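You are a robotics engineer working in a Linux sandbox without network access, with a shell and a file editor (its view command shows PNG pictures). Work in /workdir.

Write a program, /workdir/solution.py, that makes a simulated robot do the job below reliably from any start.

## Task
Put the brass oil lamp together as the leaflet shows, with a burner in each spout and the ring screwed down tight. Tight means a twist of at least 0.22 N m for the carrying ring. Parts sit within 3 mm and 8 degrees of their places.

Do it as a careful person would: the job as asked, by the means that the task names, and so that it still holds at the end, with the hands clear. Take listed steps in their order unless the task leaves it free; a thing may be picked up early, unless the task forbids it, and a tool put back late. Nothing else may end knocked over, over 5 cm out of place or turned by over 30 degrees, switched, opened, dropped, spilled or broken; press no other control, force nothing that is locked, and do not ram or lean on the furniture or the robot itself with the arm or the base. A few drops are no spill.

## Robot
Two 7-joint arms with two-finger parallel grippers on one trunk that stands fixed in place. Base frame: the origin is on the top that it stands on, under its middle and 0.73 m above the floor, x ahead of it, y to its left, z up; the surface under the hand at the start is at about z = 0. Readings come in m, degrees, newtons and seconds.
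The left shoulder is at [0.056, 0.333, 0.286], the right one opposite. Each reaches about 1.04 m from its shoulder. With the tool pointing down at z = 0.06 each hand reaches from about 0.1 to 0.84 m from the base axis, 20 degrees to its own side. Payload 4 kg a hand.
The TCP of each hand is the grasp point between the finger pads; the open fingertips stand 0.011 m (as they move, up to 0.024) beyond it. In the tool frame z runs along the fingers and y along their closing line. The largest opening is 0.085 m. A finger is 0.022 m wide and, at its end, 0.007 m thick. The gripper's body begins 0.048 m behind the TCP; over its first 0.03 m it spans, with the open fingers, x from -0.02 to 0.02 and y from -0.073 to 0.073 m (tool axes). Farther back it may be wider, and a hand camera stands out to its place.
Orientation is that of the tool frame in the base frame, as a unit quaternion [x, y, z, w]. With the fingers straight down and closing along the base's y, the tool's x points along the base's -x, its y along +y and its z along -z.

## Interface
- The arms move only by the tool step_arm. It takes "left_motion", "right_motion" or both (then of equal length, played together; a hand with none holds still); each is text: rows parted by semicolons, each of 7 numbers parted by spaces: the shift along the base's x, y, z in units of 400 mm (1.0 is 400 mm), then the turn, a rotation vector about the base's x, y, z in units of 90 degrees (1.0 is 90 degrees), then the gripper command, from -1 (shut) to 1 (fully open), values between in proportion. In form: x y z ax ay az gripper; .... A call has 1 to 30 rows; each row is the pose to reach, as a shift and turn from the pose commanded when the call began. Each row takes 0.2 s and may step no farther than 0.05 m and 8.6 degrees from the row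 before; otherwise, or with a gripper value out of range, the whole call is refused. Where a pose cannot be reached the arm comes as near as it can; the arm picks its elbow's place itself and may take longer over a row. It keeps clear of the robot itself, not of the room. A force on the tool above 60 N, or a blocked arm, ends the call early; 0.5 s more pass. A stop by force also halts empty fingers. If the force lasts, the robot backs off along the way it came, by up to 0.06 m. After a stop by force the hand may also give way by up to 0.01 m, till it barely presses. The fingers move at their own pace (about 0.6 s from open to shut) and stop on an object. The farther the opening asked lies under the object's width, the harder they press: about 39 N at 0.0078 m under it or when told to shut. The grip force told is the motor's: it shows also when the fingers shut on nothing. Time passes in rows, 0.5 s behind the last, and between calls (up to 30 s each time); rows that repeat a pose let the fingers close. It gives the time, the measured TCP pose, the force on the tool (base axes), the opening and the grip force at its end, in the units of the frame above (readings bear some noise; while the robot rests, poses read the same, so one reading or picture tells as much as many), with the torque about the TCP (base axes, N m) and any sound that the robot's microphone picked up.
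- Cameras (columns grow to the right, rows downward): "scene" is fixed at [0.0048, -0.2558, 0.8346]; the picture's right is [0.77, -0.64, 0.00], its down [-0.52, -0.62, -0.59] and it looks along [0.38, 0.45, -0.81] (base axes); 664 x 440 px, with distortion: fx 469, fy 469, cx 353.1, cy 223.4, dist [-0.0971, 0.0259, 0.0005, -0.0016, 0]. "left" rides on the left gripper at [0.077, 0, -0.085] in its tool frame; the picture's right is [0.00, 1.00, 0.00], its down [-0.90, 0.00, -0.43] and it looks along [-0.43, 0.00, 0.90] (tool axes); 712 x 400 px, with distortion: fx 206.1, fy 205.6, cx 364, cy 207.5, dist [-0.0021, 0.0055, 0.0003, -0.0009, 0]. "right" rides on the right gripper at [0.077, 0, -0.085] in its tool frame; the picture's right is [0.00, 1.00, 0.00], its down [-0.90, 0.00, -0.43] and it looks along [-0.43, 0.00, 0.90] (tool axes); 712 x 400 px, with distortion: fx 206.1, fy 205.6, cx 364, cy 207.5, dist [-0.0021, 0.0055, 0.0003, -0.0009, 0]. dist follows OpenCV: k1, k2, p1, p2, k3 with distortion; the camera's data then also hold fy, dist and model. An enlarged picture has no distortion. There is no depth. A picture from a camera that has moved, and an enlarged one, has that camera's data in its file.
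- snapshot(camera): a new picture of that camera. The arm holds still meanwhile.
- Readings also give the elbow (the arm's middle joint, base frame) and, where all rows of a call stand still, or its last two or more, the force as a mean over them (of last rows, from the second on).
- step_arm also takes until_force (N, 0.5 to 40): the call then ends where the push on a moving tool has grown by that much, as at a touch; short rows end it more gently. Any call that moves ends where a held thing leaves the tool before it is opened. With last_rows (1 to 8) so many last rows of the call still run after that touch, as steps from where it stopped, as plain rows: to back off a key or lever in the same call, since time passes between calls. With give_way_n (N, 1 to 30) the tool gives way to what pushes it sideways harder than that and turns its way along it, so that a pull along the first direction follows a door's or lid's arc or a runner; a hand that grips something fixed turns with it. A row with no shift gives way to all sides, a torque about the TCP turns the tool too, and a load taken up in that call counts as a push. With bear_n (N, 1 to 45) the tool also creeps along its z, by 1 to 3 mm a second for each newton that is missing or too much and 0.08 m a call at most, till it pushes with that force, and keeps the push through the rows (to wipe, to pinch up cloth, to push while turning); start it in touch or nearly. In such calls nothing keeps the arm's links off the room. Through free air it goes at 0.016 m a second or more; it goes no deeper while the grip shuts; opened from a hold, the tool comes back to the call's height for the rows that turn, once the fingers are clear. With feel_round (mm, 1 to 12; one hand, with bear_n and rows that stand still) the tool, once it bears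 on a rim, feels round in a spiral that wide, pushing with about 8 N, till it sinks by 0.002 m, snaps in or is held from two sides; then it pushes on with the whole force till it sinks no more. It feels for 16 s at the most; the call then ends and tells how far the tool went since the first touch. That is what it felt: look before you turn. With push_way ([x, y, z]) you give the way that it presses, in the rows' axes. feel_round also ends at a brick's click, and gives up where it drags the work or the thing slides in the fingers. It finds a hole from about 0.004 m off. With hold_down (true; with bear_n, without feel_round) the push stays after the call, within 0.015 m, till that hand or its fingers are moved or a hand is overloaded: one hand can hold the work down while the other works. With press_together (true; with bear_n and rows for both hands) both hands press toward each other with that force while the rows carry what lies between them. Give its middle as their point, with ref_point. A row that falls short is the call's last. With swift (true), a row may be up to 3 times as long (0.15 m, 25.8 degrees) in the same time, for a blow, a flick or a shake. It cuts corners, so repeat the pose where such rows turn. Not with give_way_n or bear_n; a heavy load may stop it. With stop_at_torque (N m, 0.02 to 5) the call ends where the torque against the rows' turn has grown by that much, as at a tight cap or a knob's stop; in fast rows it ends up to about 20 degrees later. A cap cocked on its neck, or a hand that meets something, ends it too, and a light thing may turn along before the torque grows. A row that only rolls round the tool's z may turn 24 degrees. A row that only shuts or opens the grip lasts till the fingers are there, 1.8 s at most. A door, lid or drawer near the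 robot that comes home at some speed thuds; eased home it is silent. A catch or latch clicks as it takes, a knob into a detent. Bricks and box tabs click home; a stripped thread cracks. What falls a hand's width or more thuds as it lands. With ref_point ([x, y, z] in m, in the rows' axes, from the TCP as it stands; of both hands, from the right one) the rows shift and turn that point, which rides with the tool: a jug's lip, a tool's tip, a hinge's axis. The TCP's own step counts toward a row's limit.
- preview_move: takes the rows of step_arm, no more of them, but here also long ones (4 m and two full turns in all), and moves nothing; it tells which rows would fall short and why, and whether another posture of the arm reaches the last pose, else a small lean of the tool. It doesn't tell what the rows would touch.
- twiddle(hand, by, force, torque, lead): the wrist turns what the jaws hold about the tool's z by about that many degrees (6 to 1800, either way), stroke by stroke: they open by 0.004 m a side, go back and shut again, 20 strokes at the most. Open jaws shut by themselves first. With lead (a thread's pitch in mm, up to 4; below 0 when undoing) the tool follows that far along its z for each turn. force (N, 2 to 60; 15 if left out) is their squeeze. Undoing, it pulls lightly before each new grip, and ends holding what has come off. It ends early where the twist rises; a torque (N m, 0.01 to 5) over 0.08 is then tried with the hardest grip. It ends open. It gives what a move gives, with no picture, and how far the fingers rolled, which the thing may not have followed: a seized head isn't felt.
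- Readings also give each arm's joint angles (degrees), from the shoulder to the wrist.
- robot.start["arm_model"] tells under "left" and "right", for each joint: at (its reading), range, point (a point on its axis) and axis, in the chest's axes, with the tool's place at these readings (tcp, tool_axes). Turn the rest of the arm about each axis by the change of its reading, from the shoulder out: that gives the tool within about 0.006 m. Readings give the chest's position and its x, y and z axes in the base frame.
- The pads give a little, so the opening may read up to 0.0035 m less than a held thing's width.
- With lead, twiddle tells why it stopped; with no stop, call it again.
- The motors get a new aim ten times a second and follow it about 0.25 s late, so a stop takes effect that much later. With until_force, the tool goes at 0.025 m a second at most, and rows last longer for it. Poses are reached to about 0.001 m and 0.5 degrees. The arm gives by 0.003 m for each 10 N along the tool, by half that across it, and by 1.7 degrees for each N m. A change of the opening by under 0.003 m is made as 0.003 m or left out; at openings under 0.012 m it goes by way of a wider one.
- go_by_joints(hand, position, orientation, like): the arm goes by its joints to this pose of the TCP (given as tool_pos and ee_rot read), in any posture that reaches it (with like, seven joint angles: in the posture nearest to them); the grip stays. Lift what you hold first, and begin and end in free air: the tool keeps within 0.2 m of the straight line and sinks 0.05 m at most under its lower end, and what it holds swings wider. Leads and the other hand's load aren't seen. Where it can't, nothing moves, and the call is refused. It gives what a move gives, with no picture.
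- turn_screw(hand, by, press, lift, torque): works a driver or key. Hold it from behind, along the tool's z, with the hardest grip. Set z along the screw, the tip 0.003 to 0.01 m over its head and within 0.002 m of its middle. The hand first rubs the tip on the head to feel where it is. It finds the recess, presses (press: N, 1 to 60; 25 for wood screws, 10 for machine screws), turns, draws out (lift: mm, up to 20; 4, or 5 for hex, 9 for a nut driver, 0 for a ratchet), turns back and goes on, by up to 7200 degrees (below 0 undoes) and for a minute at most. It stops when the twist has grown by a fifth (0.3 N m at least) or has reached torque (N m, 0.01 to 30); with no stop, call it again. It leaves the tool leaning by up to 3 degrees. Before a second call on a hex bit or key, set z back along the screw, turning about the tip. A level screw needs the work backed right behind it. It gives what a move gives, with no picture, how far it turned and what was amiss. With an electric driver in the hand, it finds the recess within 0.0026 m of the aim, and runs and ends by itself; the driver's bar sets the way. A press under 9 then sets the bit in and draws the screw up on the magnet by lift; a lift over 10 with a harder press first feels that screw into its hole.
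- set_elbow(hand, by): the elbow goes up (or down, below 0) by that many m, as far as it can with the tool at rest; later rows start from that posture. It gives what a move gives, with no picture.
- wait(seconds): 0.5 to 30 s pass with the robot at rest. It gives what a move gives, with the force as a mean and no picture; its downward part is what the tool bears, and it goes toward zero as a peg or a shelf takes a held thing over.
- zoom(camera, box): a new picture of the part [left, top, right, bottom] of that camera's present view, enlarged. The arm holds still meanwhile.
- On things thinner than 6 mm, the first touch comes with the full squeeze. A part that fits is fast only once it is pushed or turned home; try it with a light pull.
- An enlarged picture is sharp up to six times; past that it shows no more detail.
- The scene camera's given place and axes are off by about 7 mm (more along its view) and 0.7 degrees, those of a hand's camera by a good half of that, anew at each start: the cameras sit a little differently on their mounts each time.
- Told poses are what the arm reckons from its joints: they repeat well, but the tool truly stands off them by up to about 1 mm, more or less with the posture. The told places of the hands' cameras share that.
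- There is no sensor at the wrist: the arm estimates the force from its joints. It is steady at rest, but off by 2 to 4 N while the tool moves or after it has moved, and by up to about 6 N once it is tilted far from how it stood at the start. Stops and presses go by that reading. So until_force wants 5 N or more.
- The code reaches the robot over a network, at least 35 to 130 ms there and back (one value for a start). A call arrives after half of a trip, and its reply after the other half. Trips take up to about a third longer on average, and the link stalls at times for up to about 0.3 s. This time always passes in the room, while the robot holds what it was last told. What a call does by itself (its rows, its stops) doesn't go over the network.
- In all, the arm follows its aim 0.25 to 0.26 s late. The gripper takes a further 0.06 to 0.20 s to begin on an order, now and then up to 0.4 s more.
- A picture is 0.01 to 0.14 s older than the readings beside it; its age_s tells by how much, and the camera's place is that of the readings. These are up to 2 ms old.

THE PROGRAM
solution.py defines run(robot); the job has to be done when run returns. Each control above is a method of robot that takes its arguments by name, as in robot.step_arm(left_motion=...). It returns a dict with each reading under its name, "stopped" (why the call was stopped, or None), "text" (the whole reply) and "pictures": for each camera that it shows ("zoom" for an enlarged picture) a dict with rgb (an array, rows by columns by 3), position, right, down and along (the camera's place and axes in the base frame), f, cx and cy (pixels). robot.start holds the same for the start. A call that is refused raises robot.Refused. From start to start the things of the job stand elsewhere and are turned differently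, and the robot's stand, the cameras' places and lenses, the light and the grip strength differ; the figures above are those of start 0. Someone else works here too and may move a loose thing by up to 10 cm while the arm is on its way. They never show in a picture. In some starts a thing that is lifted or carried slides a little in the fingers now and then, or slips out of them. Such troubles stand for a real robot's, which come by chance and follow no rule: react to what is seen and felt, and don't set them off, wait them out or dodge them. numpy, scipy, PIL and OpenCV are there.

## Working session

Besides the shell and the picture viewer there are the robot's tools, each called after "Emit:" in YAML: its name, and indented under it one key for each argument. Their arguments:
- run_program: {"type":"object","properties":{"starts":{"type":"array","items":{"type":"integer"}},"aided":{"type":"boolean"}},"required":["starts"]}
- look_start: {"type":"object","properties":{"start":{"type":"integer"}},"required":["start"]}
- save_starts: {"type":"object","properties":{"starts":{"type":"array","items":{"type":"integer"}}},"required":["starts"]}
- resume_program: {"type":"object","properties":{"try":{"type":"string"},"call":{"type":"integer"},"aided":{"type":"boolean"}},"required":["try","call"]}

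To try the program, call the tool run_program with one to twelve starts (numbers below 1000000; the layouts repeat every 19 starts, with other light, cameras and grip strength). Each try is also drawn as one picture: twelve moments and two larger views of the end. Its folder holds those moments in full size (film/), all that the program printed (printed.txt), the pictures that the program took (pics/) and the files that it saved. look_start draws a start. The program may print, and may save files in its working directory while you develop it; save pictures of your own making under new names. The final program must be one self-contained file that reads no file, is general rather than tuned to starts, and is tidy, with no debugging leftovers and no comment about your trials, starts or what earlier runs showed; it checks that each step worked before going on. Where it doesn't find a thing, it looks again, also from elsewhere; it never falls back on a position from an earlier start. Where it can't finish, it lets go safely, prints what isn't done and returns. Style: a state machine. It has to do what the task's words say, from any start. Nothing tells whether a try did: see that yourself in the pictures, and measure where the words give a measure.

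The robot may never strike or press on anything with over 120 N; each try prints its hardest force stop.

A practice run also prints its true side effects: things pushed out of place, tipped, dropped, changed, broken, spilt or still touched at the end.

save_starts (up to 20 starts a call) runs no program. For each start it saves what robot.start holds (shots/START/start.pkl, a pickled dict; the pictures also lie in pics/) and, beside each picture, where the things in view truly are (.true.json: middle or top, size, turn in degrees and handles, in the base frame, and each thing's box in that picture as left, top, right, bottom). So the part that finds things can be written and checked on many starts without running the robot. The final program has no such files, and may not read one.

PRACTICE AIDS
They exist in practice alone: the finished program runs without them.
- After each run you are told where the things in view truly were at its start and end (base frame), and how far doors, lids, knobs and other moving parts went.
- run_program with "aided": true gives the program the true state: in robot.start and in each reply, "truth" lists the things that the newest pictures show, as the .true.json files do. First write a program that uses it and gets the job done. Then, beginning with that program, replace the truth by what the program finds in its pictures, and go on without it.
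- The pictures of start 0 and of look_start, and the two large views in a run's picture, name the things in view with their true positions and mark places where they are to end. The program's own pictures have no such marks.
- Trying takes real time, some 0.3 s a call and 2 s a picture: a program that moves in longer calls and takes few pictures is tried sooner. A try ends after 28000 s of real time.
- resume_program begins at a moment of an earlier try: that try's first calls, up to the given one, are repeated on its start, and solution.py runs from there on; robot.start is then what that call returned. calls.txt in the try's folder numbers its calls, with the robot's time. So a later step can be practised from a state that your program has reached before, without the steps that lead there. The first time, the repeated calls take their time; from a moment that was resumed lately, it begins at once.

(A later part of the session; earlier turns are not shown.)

```bash
cd /workdir && cat src/m7_job.py
```

```text
# ---------------------------------------------------------------- the job

TOUCH = 7.0
HOVER = 0.025
PRELOAD, SEARCH, STROKES = 2 * MM, 3.5 * MM, 16
MOST_TROUBLES = 6
EASY, HARD = 12, 28
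RING_OPENING = 0.056
MOST_TURNS, PITCH = 8, 1.25 * MM
TWIST = 0.34


class State(Enum):
    CLEAR, SURVEY, CHOOSE, PLAN, PICK, AIM, INSERT, RELEASE, TAKE_RING, SCREW, TIGHTEN, CHECK, RECOVER, SET_DOWN, GIVE_UP, DONE = range(16)


class Job:
    """The state machine.  Each state is the method of its name, which gives the next state or raises Trouble."""

    def __init__(self, robot):
        self.cell = Cell(robot)
        self.arm = self.part = self.move = None
        self.views = []
        self.onto_lamp = self.lamp_touched = self.tight = False
        self.troubles, self.tries, self.detours = [], 0, 0
        self.ring_turned, self.idle_twists = 0.0, []

    def run(self, state=State.CLEAR):
        while state is not State.DONE:
            TAG[0] = state.name; log("==", state.name); checkpoint(self, state)
            try:
                state = getattr(self, state.name.lower())()
            except (Trouble, self.cell.robot.Refused) as trouble:
                log("TROUBLE", trouble)
                self.troubles.append(f"{state.name.lower()}: {trouble}")
                state = State.RECOVER if len(self.troubles) < MOST_TROUBLES else State.GIVE_UP
                if STOP: return

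    @property
    def holding(self):
        return self.arm is not None and self.arm.held is not None

    @property
    def screwing(self):
        return self.onto_lamp and self.part.model is RING

    # ---- finding the next part and a way to move it

    def clear(self):
        self.cell.park_both()
        return State.SURVEY

    def survey(self):
        self.cell.survey(self.lamp_touched)
        return State.AIM if self.holding else State.CHOOSE

    def choose(self):
        """Takes the leaflet's next step; of the burners, the one that lies most awkwardly."""
        if not self.cell.unmounted():
            return State.CHECK if self.tight else State.TAKE_RING
        model = self.cell.unmounted()[0]
        parts = [body for body in self.cell.loose if body.model is model]
        if not parts:
            raise Trouble(f"no {model.name} is to be seen")
        self.part = max(parts, key=lambda body: tilt_of(body.pose) + 60 * len(self.troubles) * self.cell.rng.random())
        self.views = self.cell.inspect(self.part)
        return State.PLAN

    def plan_move(self, part, holds, seats, limit):
        return plan_move(part, holds, seats, self.cell.obstacles(self.part), self.cell.arms, limit, self.cell.rng)

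    def ways(self):
        """Holds and seats to try in turn: the lamp; a free spot, upright; lying handily for the next grip; lying anyhow."""
        cell, part = self.cell, self.part
        holds, tilt = HOLDS[part.model], tilt_of(part.pose)
        yield [SCREW_HOLD] if part.model is RING else holds, cell.seats(part.model)
        upright = cell.table_seats(part, 0)
        yield holds, upright
        lying = cell.table_seats(part, tilt if tilt < 135 else 90)
        onward = [seat.pose for seat in cell.seats(part.model)]
        if part.model is RING:
            onward = [end for seat in upright[:1] for end in seat.spun(np.array([0, 60, 120]))]
        backward = [plan for end in onward if (plan := self.plan_move(Body(part.model, end), holds, lying, EASY))]
        yield holds, [Seat(plan.seat.pose, folds=1) for plan in sorted(backward, key=lambda plan: plan.cost)[:2]]
        yield holds, lying

    def plan(self):
        """Takes the first way that is easy, or else the least hard.  Detours count for more the more there have been."""
        self.move, limit = None, HARD
        for k, (holds, seats) in enumerate(self.ways()):
            detour = 5 * (k + 2 * self.detours) if self.move else 0
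            move = self.plan_move(self.part, holds, seats, limit - detour) if limit > detour else None
            if move:
                self.move, self.onto_lamp, limit = move, k == 0, move.cost
            if limit < EASY:
                break
        if self.move is None:
            raise Trouble(f"no way to grip the {self.part.model.name}")
        log("plan", self.part.model.name, self.onto_lamp, self.move.hand, "%.1f" % self.move.cost, self.move.seat.pose[:3, 3] * 1e3, round(tilt_of(self.move.seat.pose)))
        return State.PICK

    # ---- moving it

    def pick(self):
        cell, part, hold = self.cell, self.part, self.move.hold
        arm = self.arm = cell.use(self.move.hand)
        arm.set_opening(hold.width * MM + 2 * PLAY)

        def behind(distance):
            return part.pose @ self.move.grip @ pose((0, 0, -distance))

        try:
            arm.travel(behind(STAND_OFF), [behind(0), shifted(behind(0), UP * LIFT)])
        except NoRoute:
            log("   no route")
            arm.setbacks.append(behind(0))
            return State.PLAN
        for nearer in (0.03, 0.012):
            self.views.append(arm.look(part.middle, part.model.radius + 0.008))
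            cell.follow_part(part, self.views)
            if misfit(part, Body(part.model, self.move.origin)) > 3 * MM:
                return State.PLAN
            arm.move(behind(nearer))
        if arm.follow([*line(arm.tool, behind(0), 2.5 * MM), behind(0)], until_force=TOUCH):
            if apart(arm.tool, behind(0))[0] > 2.5 * MM:
                raise Trouble(f"the fingers met something on their way to the {part.model.name}")
            arm.move(shifted(arm.tool, UP * 1.5 * MM))
        log("   at grip", fmt(inverse(behind(0)) @ arm.tool), arm.reading("contact_force"))
        arm.set_opening(0)
        log("   shut", arm.width, arm.reading("gripper_force"), arm.reading("contact_force"), fmt(inverse(behind(0)) @ arm.tool))
        if not -5 * MM < arm.width - hold.width * MM < 4 * MM:
            raise Trouble(f"the fingers did not get round the {part.model.name}")
        cell.loose.remove(part)
        arm.held, arm.held_width, self.tries = Body(part.model, inverse(self.move.grip)), arm.width, 0
        start = arm.tool
        arm.follow([shifted(start, UP * LIFT * share) for share in (0.06, 0.15, 0.3, 0.5, 0.75, 0.9, 1, 1, 1)])
        return State.AIM if self.see_load() else State.SET_DOWN

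    def see_load(self):
        """Measures how the part sits between the fingers; tells whether it could be made out."""
        arm, load = self.arm, self.arm.load
        view = arm.look(load.middle, load.model.radius + 0.008, 0.01 * MM)
        view.blockers.pop()
        pinch = pose(carry(load.pose, self.move.pinch), arm.tool[:3, :3])
        seen, agrees = fit_load(view, load, pinch, self.cell.rng)
        log("   in hand", load.model.name, "%.2f" % agrees, fmt(inverse(pinch) @ seen.pose @ inverse(load.pose) @ pinch), arm.width)
        if agrees > LOST:
            arm.held.pose = inverse(arm.tool) @ seen.pose
        return agrees > LOST

    def tool_above_seat(self, height):
        return shifted(self.move.seat.pose @ inverse(self.arm.held.pose), UP * height)

    def height(self):
        """How high the held part is above its seat."""
        return self.arm.load.pose[2, 3] - self.move.seat.pose[2, 3]

    def sighting_poses(self, hover, feature):
        """Poses beside the hover pose from which the camera sees the feature past the load, in the order to visit."""
        arm, spot = self.arm, feature.mean(0)
        offsets = np.array([(x, y, z) for x in np.linspace(-0.1, 0.1, 9) for y in np.linspace(-0.1, 0.1, 9) for z in (0, 0.03)])
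        stands = np.array([shifted(hover, offset) for offset in offsets])
        ways = unit((stands @ LENS)[:, :3, 3] - spot)
        costs = (10 * np.array([1 - arm.share_seen(stand, feature) for stand in stands]) + 20 * np.linalg.norm(offsets, axis=1)
                 + np.minimum(strain_along(arm.hand, stands[:, None]).min(1), 30) - 2 * np.linalg.norm(ways[:, :2], axis=1))
        balls, obstacles, chosen = arm.balls(), arm.obstacles(), [hover]
        least = min(clearance(hover[None], balls, obstacles)[0] - 2 * MM, 0.012)
        for _ in range(2):
            costs += 6 * ramp(ways @ unit((chosen[0] @ LENS)[:3, 3] - spot), 0.75, 1)
            chosen.insert(0, next(stand for stand in stands[np.argsort(costs)] if all(
                clearance(line(other, stand, 0.01), balls, obstacles).min() > least for other in chosen)))
        return chosen

    def open_seats(self):
        """Seats to try in turn for the held part: those on the lamp; or the planned spot if it is still free, then others."""
        cell, model, spot = self.cell, self.part.model, self.move.seat
        if not self.onto_lamp:
            if min(body.distance(carry(spot.pose, model.sparse)).min() for body in cell.things()) > 0.01:
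                yield [spot]
            yield cell.table_seats(self.part, tilt_of(spot.pose))
        elif model is cell.unmounted()[0]:
            yield cell.seats(model)

    def carry_to(self, seats, height):
        """Carries the part to that height above the entry of the best seat that it can get to; tells whether it did."""
        arm = self.cell.use(self.arm.hand)
        for seat, cost in ranked_seats(arm, seats, self.cell.obstacles(), -130 if self.screwing else None):
            log("   seat cost %.1f" % cost, seat.pose[:3, 3] * 1e3)
            if cost < HARD + 5:
                self.move.seat = seat
                with suppress(NoRoute):
                    arm.travel(self.tool_above_seat(seat.entry + height), [self.tool_above_seat(0)])
                    return True
        return False

    def aim(self):
        """Carries the part above its seat, and measures the lamp and the part from there."""
        self.tries += 1
        if self.tries > 3 or not any(self.carry_to(seats, HOVER) for seats in self.open_seats()):
            return State.SET_DOWN
        cell, arm, seat = self.cell, self.arm, self.move.seat
        hover = self.tool_above_seat(seat.entry + HOVER)
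        if self.onto_lamp:
            target, views = cell.mounted[0] if self.part.model is BURNER else cell.foot, []
            mouth = seat.pose[:3, 3] + UP * seat.entry
            feature = carry(target.pose, target.model.sparse)
            feature = feature[np.linalg.norm(feature - mouth, axis=1) < 0.018]
            for stand in self.sighting_poses(hover, mouth + (feature - mouth) * 1.5 + UP * 2 * MM):
                arm.move(stand)
                views.append(arm.look(mouth - UP * 0.02, 0.06))
            seat.pose = cell.follow_lamp(target, views, mouth) @ seat.pose
        if not self.see_load():
            return State.SET_DOWN
        length, angle = apart(hover, self.tool_above_seat(seat.entry + HOVER))
        return State.INSERT if length < 8 * MM and angle < 6 else State.AIM

    def lower(self, height, step):
        """Goes straight down until the part is that high above its seat or touches."""
        if self.height() > height + MM:
            self.arm.slide(shifted(self.arm.tool, UP * (height - self.height())), step, until_force=TOUCH)
            log("   lower", "%.1f -> %.1f" % (height * 1e3, self.height() * 1e3), (self.arm.load.pose - self.move.seat.pose)[:2, 3] * 1e3, self.arm.reading("contact_force"), self.arm.reading("ft_torque"))

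    def wiggle(self):
        """Presses a caught part down lightly and strokes it to and fro, ever wider, until it sinks; tells whether it did."""
        arm, level = self.arm, self.arm.tool[2, 3]
        ends = [carry(turn("z", 153 * k), (reach, 0, 0)) for k, reach in enumerate(np.linspace(MM, SEARCH, STROKES))]
        for start, end in zip([UP * PRELOAD, *ends], ends):
            steps = 1 + int(np.linalg.norm(end - start) / (1.4 * MM))
            for _ in range(steps):
                arm.follow(between(arm.tool, shifted(arm.tool, (end - start) / steps), 2))
                log("      wiggle", (arm.load.pose - self.move.seat.pose)[:3, 3] * 1e3, arm.reading("contact_force"))
                if arm.tool[2, 3] < level - 0.55 * PRELOAD:
                    arm.follow([shifted(arm.tool, (start - end) * (0.5, 0.5, 0) / steps)])
                    return True
        return False

    def feed(self, height, step, enough):
        """Lowers the part until it is below enough, wiggling it free where it catches."""
        for _ in range(4):
            self.lower(height, step)
            if self.height() < enough:
                return
            if not self.wiggle():
                break
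        self.arm.slide(self.tool_above_seat(self.move.seat.entry + HOVER), 5 * MM)
        raise Trouble(f"the {self.part.model.name} stuck above its seat")

    def insert(self):
        """Lowers the part to its seat: over the rod's tip, over the rod's shoulder, and down."""
        arm, entry = self.arm, self.move.seat.entry
        self.lamp_touched |= self.onto_lamp
        arm.home_in(self.tool_above_seat(entry + 4 * MM))
        if self.screwing:
            return self.start_thread()
        if self.onto_lamp and self.part.model is not BURNER:
            shoulder = entry - THREAD_LENGTH
            self.feed(shoulder + 3 * MM, 2 * MM, shoulder + 6 * MM)
            self.feed(shoulder - 7 * MM, 1.5 * MM, shoulder - 4 * MM)
            self.feed(4 * MM, 4 * MM, 6.5 * MM)
        self.feed(-5 * MM, 1.5 * MM, 3 * MM if self.onto_lamp else 0.01)
        return State.RELEASE

    def let_go(self):
        arm = self.arm
        self.part.pose, arm.held = arm.load.pose, None
        arm.set_opening(arm.width + 2 * RELEASE)
        arm.back_out(0.06)

    def release(self):
        cell, arm, part = self.cell, self.arm, self.part
        self.let_go()
        part.pose = self.move.seat.pose
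        self.detours = 0 if self.onto_lamp else self.detours + 1
        self.move, arm.setbacks = None, []
        if not self.onto_lamp:
            cell.loose.append(part)
            return State.CHOOSE
        cell.mounted.append(part)
        view = arm.look(part.middle, max(part.model.radius + 0.008, 0.05))
        if part.model is BURNER:
            cell.follow_lamp(cell.mounted[0], [view], cell.mounted[0].middle, SWIVEL)
        seen, agrees = fit_pose([view], part, 3 * MM, SEAT_SLACK, cell.things(part))
        log("   seated", part.model.name, "%.2f" % agrees, (seen.pose - part.pose)[:3, 3] * 1e3, "%.1f deg" % apart(seen.pose, part.pose)[1])
        if agrees < 0.5 or apart(seen.pose, part.pose)[0] > 2.5 * MM:
            raise Trouble(f"the {part.model.name} does not sit right")
        part.pose = part.pose @ turn("z", yaw_of(inverse(part.pose) @ seen.pose) * bool(part.model.folds))
        return State.CHOOSE

    # ---- the ring

    def start_thread(self):
        """Sets the ring on the rod's thread.  From then on it counts as part of the lamp."""
        self.feed(-2 * MM, MM, 7.5 * MM)
        felt = self.arm.load.pose
        axis = (felt + self.move.seat.pose)[:2, 3] / 2
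        self.part.pose, self.arm.held = pose((*axis, felt[2, 3])) @ turn("z", yaw_of(felt)), None
        self.cell.mounted.append(self.part)
        self.move, self.ring_turned, self.idle_twists = None, 0.0, []
        return State.SCREW

    def ring_grips(self):
        (ring,) = self.cell.on_lamp(RING)
        return ring.pose @ SCREW_HOLD.grips(np.zeros(2), np.arange(2), np.full(2, 13 * MM), np.zeros(2))

    def take_ring(self):
        """Grips the ring again where it sits on the rod."""
        (ring,) = self.cell.on_lamp(RING)
        arm = self.arm = self.cell.use_for(ring)
        arm.set_opening(RING_OPENING)
        flip = strain_along(arm.hand, self.ring_grips()[:, None]).min(1).argmin()
        arm.travel(shifted(self.ring_grips()[flip], UP * 0.05))
        self.cell.follow_lamp(ring, [arm.look(ring.middle, 0.05)], ring.middle, SEAT_SLACK)
        if arm.slide(self.ring_grips()[flip], 3 * MM, until_force=TOUCH):
            raise Trouble("the fingers did not get round the ring")
        self.grip_ring()
        self.ring_turned, self.idle_twists = 0.0, []
        return State.SCREW

    def grip_ring(self):
        self.arm.set_opening(0)
        log("   regrip", self.arm.reading("contact_force"))
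        if abs(self.arm.width - SCREW_HOLD.width * MM) > 3 * MM:
            raise Trouble("the fingers did not get round the ring")

    def regrip_ring(self):
        """Takes the ring anew, squarely; half a turn farther back if the wrist allows."""
        arm = self.arm
        arm.set_opening(RING_OPENING)
        if arm.wrist > 20:
            arm.follow([arm.tool @ turn("z", -angle) for angle in np.linspace(20, 180, 9)])
        arm.move(min(self.ring_grips(), key=lambda grip: apart(grip, arm.tool)[1]))
        log("   before", self.arm.reading("contact_force"))
        self.grip_ring()

    def turn_ring(self, by, step, **guards):
        """Turns the ring clockwise about its axis."""
        arm, start, (ring,) = self.arm, self.arm.tool, self.cell.on_lamp(RING)
        axis = pose(ring.pose[:3, 3])
        angles = np.linspace(0, by, int(by / step) + 2)[1:]
        stopped = arm.follow([*axis @ turns("z", -angles) @ inverse(axis) @ start], **guards)
        turned = (yaw_of(start) - yaw_of(arm.tool) + 30) % 360 - 30
        self.ring_turned += turned
        sunk = min(PITCH * turned / 360, self.cell.height_over_seat(ring))
        ring.pose = shifted(ring.pose, -UP * sunk) @ turn("z", -turned)
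        log("   turned %.0f  total %.0f z %.1f wrist %.0f" % (turned, self.ring_turned, arm.tool[2, 3] * 1e3, arm.wrist), arm.reading("contact_force"), arm.reading("ft_torque"), arm.width)
        return stopped

    def screw(self):
        """One stroke, the first a short one.  Pressing on the ring keeps the foot from turning along."""
        arm = self.arm
        if self.ring_turned > MOST_TURNS * 360:
            raise Trouble("the ring does not draw down")
        if self.ring_turned or arm.wrist > 60:
            self.regrip_ring()
        if self.turn_ring(np.clip(130 - arm.wrist, 30, 200 if self.ring_turned else 70), 7, bear_n=12, stop_at_torque=0.3):
            return State.TIGHTEN
        self.idle_twists.append(arm.reading("ft_torque")[2])
        return State.SCREW

    def tighten(self):
        """Goes on in small steps and reads the twist at rest after each."""
        arm, twists = self.arm, [0.0]
        if arm.wrist > 100:
            self.regrip_ring()
        idle = np.clip(np.median(self.idle_twists or [0]), -0.1, 0.15)
        arm.follow([arm.tool] * 8, bear_n=20)
        while len(twists) < 10 or (max(twists[-2:]) > 0.12 and len(twists) < 25):
            if self.turn_ring(3, 2):
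                raise Trouble("the ring cannot be turned any farther")
            twists.append(arm.reading("ft_torque")[2] - idle)
            if min(twists[-2:]) > TWIST:
                arm.set_opening(RING_OPENING)
                arm.back_out(0.07)
                self.tight = True
                return State.CHECK
        return State.SCREW

    def check(self):
        cell = self.cell
        cell.read_lamp(cell.active)
        if self.faults():
            raise Trouble("; ".join(self.faults()))
        cell.park_both()
        return State.DONE

    def faults(self):
        """What is not done, as far as is known."""
        cell = self.cell
        faults = [f"a {model.name} is not on the lamp" for model in cell.unmounted()]
        faults += ["the shade holder is not in line with the spouts" for shade in cell.on_lamp(SHADE) if not cell.in_line(shade, 7)]
        faults += ["the ring is not screwed down tight" for ring in cell.on_lamp(RING)
                   if not self.tight or cell.height_over_seat(ring) > 2.5 * MM]
        return faults

    # ---- when something went wrong

    def draw_back(self):
        """Takes the hand at work away from the table."""
        arm = self.cell.active
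        if arm.held is None and arm.tool[2, 3] < 0.3:
            if arm.opening == 0:
                arm.set_opening(arm.width + 2 * RELEASE)
            arm.back_out(0.05)
        arm.rise()

    def put_down(self):
        """Lays the held part on the table again."""
        self.onto_lamp = False
        self.carry_to([seat for tilt in (tilt_of(self.part.pose), 0) for seat in self.cell.table_seats(self.part, tilt)], 0.04)
        self.arm.slide(shifted(self.arm.tool, -UP * (self.arm.load.lowest + 0.03)), 2 * MM, until_force=TOUCH)
        self.let_go()

    def recover(self):
        if self.cell.active is None:
            return State.CLEAR
        if self.move and not self.holding:
            self.cell.arms[self.move.hand].setbacks += [end @ self.move.grip for end in (self.move.origin, self.move.seat.pose)]
            self.move = None
        self.draw_back()
        return State.SURVEY

    def set_down(self):
        self.put_down()
        raise Trouble(f"the {self.part.model.name} had to be put down")

    def give_up(self):
        steps = [self.draw_back] * bool(self.cell.active) + [self.put_down] * self.holding + [self.cell.park_both]
        for step in steps:
            with suppress(Trouble, self.cell.robot.Refused):
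                step()
        print("Not done: " + "; ".join(self.faults() or ["the last check"]) + f". Last trouble, in {self.troubles[-1]}.")
        return State.DONE
```

```bash
cd /workdir && cat src/m6_cell.py src/m9_dev.py src/main_dev.py
```

```text
# ---------------------------------------------------------------- the work place

LEAFLET_ORDER = [FONT, BURNER, BURNER, BURNER, BURNER, DOME, SHADE, RING]
SEARCH_ORDER = [FONT, SHADE, DOME, RING, BURNER]
STATIONS = np.array([(0.33, 0.33), (0.39, 0.11)])
SIGHTING = leeway((3, 3, 1.5), (0.5, 0.5, 5))
SWIVEL = leeway((0.3, 0.3, 0.05), (0.3, 0.3, 5))
SEAT_SLACK = leeway((1, 1, 1), (0.3, 0.3, 8))


class Cell:
    """The robot, and all that is known to stand on the table."""

    def __init__(self, robot):
        self.robot, self.readings = robot, dict(robot.start)
        self.arms = {hand: Arm(self, hand) for hand in HANDS}
        self.active = None
        self.rng = np.random.default_rng(0)
        self.surveys = 0
        self.furniture = []
        self.foot = None
        self.mounted = []
        self.loose = []
        self.doubted = []

    def call(self, name, **arguments):
        self.readings.update(getattr(self.robot, name)(**arguments))
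        return self.readings

    def lamp(self):
        return [self.foot, *self.mounted] if self.foot else []

    def on_lamp(self, model):
        return [body for body in self.mounted if body.model is model]

    def unmounted(self):
        return [model for k, model in enumerate(LEAFLET_ORDER) if LEAFLET_ORDER[:k].count(model) >= len(self.on_lamp(model))]

    def in_line(self, shade, degrees):
        return abs((yaw_of(shade.pose) - yaw_of(self.mounted[0].pose) + 45) % 90 - 45) < degrees

    def height_over_seat(self, part):
        return (part.pose - self.foot.pose)[2, 3] - STACK[part.model][0]

    def things(self, *without):
        return [body for body in (*self.furniture, *self.lamp(), *self.loose) if body not in without]

    def obstacles(self, *without):
        return [MAST, *PEDESTALS, *([] if self.furniture else [ANYTHING]), *self.things(*without)]

    def round_the_lamp(self):
        """The room where the lamp might stand if someone has pushed it."""
        top = 0.276 if self.on_lamp(RING) else 0.236 if self.on_lamp(SHADE) else 0.226
        return [Body(ROOM, pose((*self.foot.pose[:2, 3], top)))] if self.foot else []

    def seats(self, model):
        """The free places on the lamp for such a part."""
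        height, entry = STACK[model]
        if model is BURNER:
            spouts = [self.mounted[0].pose @ quarter @ pose((SPOUT_REACH, 0, height)) for quarter in QUARTERS]
            return [Seat(spout, entry) for spout in spouts
                    if all(apart(spout, burner.pose)[0] > 0.02 for burner in self.on_lamp(BURNER))]
        axes = self.mounted[0].pose[:3, :3] if model is SHADE else None
        return [Seat(pose(self.foot.pose[:3, 3] + UP * height, axes), entry, 4 if model is SHADE else 0)]

    def free_spots(self, part):
        """Places on the bare table with room around them, the handiest first."""
        spots = np.array([(x, y, 0.01) for x in np.arange(0.16, 0.5, 0.02) for y in np.arange(-0.56, 0.57, 0.02)])
        room, headroom = (np.min([body.distance(spots + UP * height) for body in self.obstacles(part)], axis=0) - part.model.radius
                          for height in (0, 0.13))
        reach = np.min([np.abs(np.linalg.norm((spots - shoulder)[:, :2], axis=1) - 0.37) for shoulder in SHOULDERS.values()], axis=0)
        scores = np.minimum(room, 0.06) + 0.3 * np.minimum(headroom, 0.12) - 0.3 * reach - 0.03 * np.linalg.norm(spots - part.middle, axis=1)
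        order = varied_best(scores, (spots / 0.15).round(), 0.03)
        return [spots[k] * (1, 1, 0) for k in order if room[k] > 0.015][:4]

    def table_seats(self, part, tilt):
        """Free places on the table for the part, with its axis tilted by so many degrees."""
        resting = Body(part.model, turn("y", tilt) @ turn("z", np.degrees(np.arctan2(part.pose[2, 1], -part.pose[2, 0]))))
        under = np.r_[resting.middle[:2], resting.lowest]
        return [Seat(shifted(resting.pose, spot - under)) for spot in self.free_spots(part)]

    # ---- sharing the table between the arms

    def park(self, arm):
        arm.travel(shifted(pointing(180 + 45 * arm.side), (0.3, 0.62 * arm.side, 0.38)))

    def park_both(self):
        for arm in self.arms.values():
            arm.rise(0.38)
        for arm in sorted(self.arms.values(), key=lambda arm: -abs(arm.tool[1, 3])):
            self.park(arm)
        self.active = None

    def use(self, hand):
        """One arm works at a time; the other waits beside the table."""
        arm = self.arms[hand]
        if self.active not in (None, arm):
            self.park(self.active)
        self.active = arm
        return arm

    def use_for(self, body):
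        """The arm on the body's side; in the middle, the one that is at work."""
        side = body.middle[1] + (0.07 * self.active.side if self.active else 0)
        return self.use("left" if side > 0 else "right")

    # ---- keeping track of things

    def check_surroundings(self, arm, goal):
        """Before a hand goes down: the lamp must still be in place, and so must the parts that the hand will be among."""
        low = clearance(goal[None], arm.balls(), [], 1)[0] < 0.1
        near = [body for body in self.loose if low and np.linalg.norm((body.middle - goal[:3, 3])[:2]) < 0.2]
        glance = arm.glance()
        for body in self.lamp()[:2] + near:
            others = self.obstacles(body)
            if body not in self.doubted and brass_share([glance], body, others) < 0.55:
                share = brass_share([arm.look(body.middle, body.model.radius + 0.03)], body, others, 4 * MM)
                log("   doubt", body.model.name, "%.2f" % share)
                if share < 0.45:
                    self.doubted.append(body)
                    raise Trouble(f"the {body.model.name} has been moved")

    def refit(self, body, views, slack, frame=None):
        """How the body has to be moved to match the views, of which the last is new."""
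        others = self.things(body)
        seen, agrees = fit_pose(views[-1:], body, 3 * MM, np.minimum(slack, leeway(2, 3)), others, frame)
        if agrees < LOST:
            log("   lost", body.model.name, agrees)
            raise Trouble(f"the {body.model.name} is not where it was")
        new, both = fit_pose(views, seen, 2 * MM, slack, others, frame)
        log("   refit", body.model.name, "%.2f %.2f" % (agrees, both), (new.middle - body.middle) * 1e3, "%.1f deg" % apart(new.pose, body.pose)[1])
        return new.pose @ inverse(body.pose)

    def follow_part(self, part, views):
        change = self.refit(part, views, LOOSE)
        if not part.model.folds:
            axes = least_turn(part.pose[:3, 2], change[:3, :3] @ part.pose[:3, 2])
            change = pose(carry(change, part.middle), axes) @ pose(-part.middle)
        part.pose = change @ part.pose

    def follow_lamp(self, body, views, spot, slack=SIGHTING):
        """Shifts and turns the lamp so that this body of it matches the views best at the spot; gives that change."""
        change = self.refit(body, views, slack, pose(spot))
        change = pose(carry(change, spot)) @ turn("z", yaw_of(change) * bool(body.model.folds)) @ pose(-spot)
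        log("      lamp", (carry(change, spot) - spot) * 1e3, "%.1f deg" % yaw_of(change))
        for moved in self.lamp():
            moved.pose = change @ moved.pose
        return change

    def close_views(self, arm, body, count, earlier=()):
        views = list(earlier)
        for _ in range(count):
            views.append(arm.look_anew(body, views))
        return views

    def inspect(self, part):
        """Measures a loose part closely from several sides, and gives the views."""
        arm, views = self.use_for(part), []
        others = self.things(part)
        for count, enough in ((2, SURE), (1, FAIR)):
            views = self.close_views(arm, part, count, views)
            fits = [fit_pose(views, part, 4 * MM, others=others)]
            if fits[0][1] < SURE:
                brass = [body for body in others if body.model.stuff == "brass"]
                fits.append(best_match(part.model, Evidence(views, "brass", brass), others, self.rng, around(part, 0.05)))
            body, agrees = max(fits, key=lambda fit: fit[1])
            log("inspect", part.model.name, [round(f[1], 2) for f in fits], body and (body.middle * 1e3), body and round(tilt_of(body.pose), 1))
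            if agrees > 0.45:
                part.pose = body.pose
            if agrees > enough:
                return views
        self.loose.remove(part)
        raise Trouble(f"the {part.model.name} is not where it was")

    def calibrate(self, arm):
        """Looks at the foot from all round, which tells how the hand's camera sits."""
        views = self.close_views(arm, self.foot, 6)
        for view in views:
            view.doubt = 0.2 * MM
        foot, agrees = fit_pose(views, self.foot, 12 * MM, ON_TABLE, self.mounted, sway=leeway(6, 0.5))
        log("calibrate", arm.hand, fmt(views[0].mount), foot.pose[:3, 3] * 1e3, agrees)
        if agrees < SURE:
            raise Trouble("the foot is not where it was")
        arm.mount, arm.calibrated, self.foot.pose = views[0].mount, True, foot.pose
        arm.learn_bias(views)
        log("bias", arm.bias * 1e3)

    def find_foot(self, views):
        if self.foot:
            foot, agrees = fit_pose(views, self.foot, 3 * MM, others=self.mounted)
            if agrees > FAIR:
                return
        foot = find(FOOT, views, [], self.rng)
        if foot is None:
            raise Trouble("the foot is not to be seen")
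        for body in self.mounted:
            body.pose = shifted(body.pose, (foot.pose - self.foot.pose)[:3, 3])
        self.foot = foot

    def find_furniture(self, views):
        if self.furniture and all(fit_pose(views, body, 3 * MM, others=self.things(body))[1] > 0.5 for body in self.furniture):
            return
        found = []
        for model in (LEAFLET, BURNER_BOARD, PEGGED_BOARD):
            body = find(model, views, found + (self.lamp() if model is LEAFLET else []), self.rng)
            if body is None:
                raise Trouble(f"the {model.name} is not to be seen")
            found.append(body)
        facing = [board.pose @ turn("z", 0 if board.pose[:3, 0] @ found[0].pose[:3, 0] > 0 else 180) for board in found[1:]]
        facing.sort(key=lambda frame: frame[:3, 3] @ found[0].pose[:3, 1])
        self.furniture = [found[0], Body(BURNER_BOARD, facing[0]), Body(PEGGED_BOARD, facing[1])]

    def find_loose(self, views):
        """Keeps the loose parts that are still in place and searches for the rest."""
        fits = [fit_pose(views, body, 2 * MM, leeway(2, 3), self.things(body)) for body in self.loose]
        self.loose = [body for body, (_, agrees) in zip(self.loose, fits) if agrees > 0.7]
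        held = [arm.held for arm in self.arms.values() if arm.held]
        for model in SEARCH_ORDER:
            for _ in range(self.unmounted().count(model) - sum(body.model is model for body in self.loose + held)):
                body = find(model, views, [self.furniture[0], *self.lamp(), *self.loose], self.rng)
                log("found", model.name, body and (body.middle * 1e3), body and round(tilt_of(body.pose)))
                self.loose += [body] if body else []

    def read_lamp(self, arm):
        """Sees which parts sit on the foot, in the leaflet's order."""
        before, views = self.mounted, self.close_views(arm, self.foot, 3)
        self.follow_lamp(self.foot, views, self.foot.middle)
        self.mounted = []
        for model in dict.fromkeys(LEAFLET_ORDER):
            known = [body for body in before if body.model is model]
            for seat in self.seats(model):
                others = self.lamp() + [body for body in before if body.model is not model and body.model in self.unmounted()]
                spins = np.arange(0, 360 / model.folds, 12) if model.folds else [0]
                rises = (0, 4 * MM) if model is RING else [0]
                guesses = [Body(model, shifted(seat.pose, UP * rise) @ turn("z", spin)) for rise in rises for spin in spins]
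                body, agrees = best_fit(views, (known if model.folds else []) + guesses, 4 * MM, SEAT_SLACK, others, enough=0.75)
                log("   on lamp?", model.name, "%.2f %.2f" % (agrees, brass_share(views, body, others)), body.pose[:3, 3] * 1e3, "%.0f" % yaw_of(body.pose))
                if np.nanmean([agrees, brass_share(views, body, others)]) > 0.65:
                    self.mounted.append(body)
            if model is not BURNER and not self.on_lamp(model):
                break
        for shade in self.on_lamp(SHADE):
            if not self.on_lamp(RING) and not self.in_line(shade, 4):
                self.mounted.remove(shade)
                self.loose.append(shade)

    def survey(self, lamp_changed):
        """Looks over the whole table with both hands, each time from somewhat other places."""
        stations = STATIONS + self.rng.uniform(-1, 1, STATIONS.shape) * min(0.03 * self.surveys, 0.07)
        self.surveys += 1
        views = []
        for arm in sorted(self.arms.values(), key=lambda arm: arm is not self.active):
            self.use(arm.hand).rise()
            own = []
            for x, y in stations:
                arm.travel(shifted(pointing(180), (x, y * arm.side, HIGH)))
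                own.append(arm.panorama())
            views += own
            self.find_foot(views)
            if not arm.calibrated:
                self.calibrate(arm)
                for view in own:
                    view.remount(arm.mount)
        self.find_furniture(views)
        if lamp_changed:
            self.read_lamp(self.active)
        self.find_loose(views)


import pickle, sys, time, traceback, glob, io, os
np.set_printoptions(precision=2, suppress=True, linewidth=200)
STOP = False
PICS, TAG, CELL, T0, CALLS, MARKS = [], [""], [], time.time(), [0], {}
def log(*a): print("%6.1f %4d %3d" % (CELL[0].readings["time_s"] if CELL else 0, time.time() - T0, CALLS[0]), *a, flush=True)
from contextlib import contextmanager
@contextmanager
def logged(kind):
    try: yield
    except kind as e: log("   refused:", e)
def fmt(T):
    s = step_of(T); return "%s mm %s deg" % (s[:3] * 1e3, np.degrees(s[3:]))
def record(arm, picture):
    jpg = cv2.imencode(".jpg", picture["rgb"], [cv2.IMWRITE_JPEG_QUALITY, 96, cv2.IMWRITE_JPEG_SAMPLING_FACTOR, cv2.IMWRITE_JPEG_SAMPLING_FACTOR_444])[1]
    PICS.append(dict(picture, rgb=jpg, hand=arm.hand, tool=arm.tool, width=float(arm.reading("width")), truth=arm.cell.readings.get("truth"),
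                     name=TAG[0], mount=arm.mount, cast=arm.cast, time=arm.cell.readings["time_s"], held=arm.held and (arm.held.model.name, arm.load.pose),
                     bodies=[(b.model.name, b.pose.copy()) for b in arm.cell.obstacles()]))
MODELS = {m.name: m for m in [*M.values(), BURNER_BOARD, PEGGED_BOARD, LEAFLET]}
class Saver(pickle.Pickler):
    def persistent_id(self, o):
        if isinstance(o, Model): return o.name
        if isinstance(o, View): return "view"
        if CELL and o is CELL[0].robot: return "robot"
        if CELL and o is CELL[0].readings: return "readings"
        if isinstance(o, type) and o.__name__ in ("Job", "Cell", "Arm", "Body", "Plan", "Seat", "Hold"): return "class " + o.__name__
class Loader(pickle.Unpickler):
    robot = None
    def persistent_load(self, k):
        if k.startswith("class "): return globals()[k[6:]]
        return {"view": None, "robot": self.robot, "readings": dict(self.robot.start) if self.robot else {}}.get(k, MODELS.get(k))
def checkpoint(job, state):
    f = io.BytesIO(); Saver(f).dump(job)
    r = job.cell.readings
    MARKS[CALLS[0], state.name] = (f.getvalue(), r["time_s"], {k: v for k, v in r.items() if k not in ("pictures", "truth", "text")})
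def restore(blob, robot=None):
    l = Loader(io.BytesIO(blob)); l.robot = robot; return l.load()
class Counted:
    def __init__(self, robot): self._r = robot; self.start = robot.start; self.Refused = robot.Refused
    def __getattr__(self, k):
        def call(**a):
            CALLS[0] += 1; return getattr(self._r, k)(**a)
        return call
def developed(work):
    def run(robot):
        sys.stdout = open("log.txt", "w", buffering=1)
        robot = Counted(robot); job, state = Job(robot), State.CLEAR
        try:
            if robot.start["time_s"] > 0:
                name, CALLS[0], state = open("/workdir/resume.txt").read().split(); CALLS[0] = int(CALLS[0])
                blob, t, r = pickle.load(open(f"/workdir/runs/{name}/marks.pkl", "rb"))[CALLS[0], state]
                job, state = restore(blob, robot), State[state]; job.views = []
                for k, v in Job(robot).__dict__.items(): job.__dict__.setdefault(k, v)
                for a in job.cell.arms.values():
                    for k, v in Arm(job.cell, a.hand).__dict__.items(): a.__dict__.setdefault(k, v)
                if job.move: job.move.__dict__.setdefault("origin", job.part.pose)
                job.cell.readings = {**r, **robot.start}; print("resumed", name, t, robot.start["time_s"])
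            CELL.append(job.cell); work(job, state)
            print("end t=%d mounted=%d tight=%s troubles=%s" % (job.cell.readings["time_s"], len(job.cell.mounted), job.tight, job.troubles), file=sys.__stdout__)
        except Exception: traceback.print_exc(file=sys.stdout); print("CRASH", traceback.format_exc()[-300:], file=sys.__stdout__)
        finally:
            pickle.dump(PICS, open("views.pkl", "wb")); pickle.dump(MARKS, open("marks.pkl", "wb"))
    return run

@developed
def run(job, state):
    job.run(state)
```

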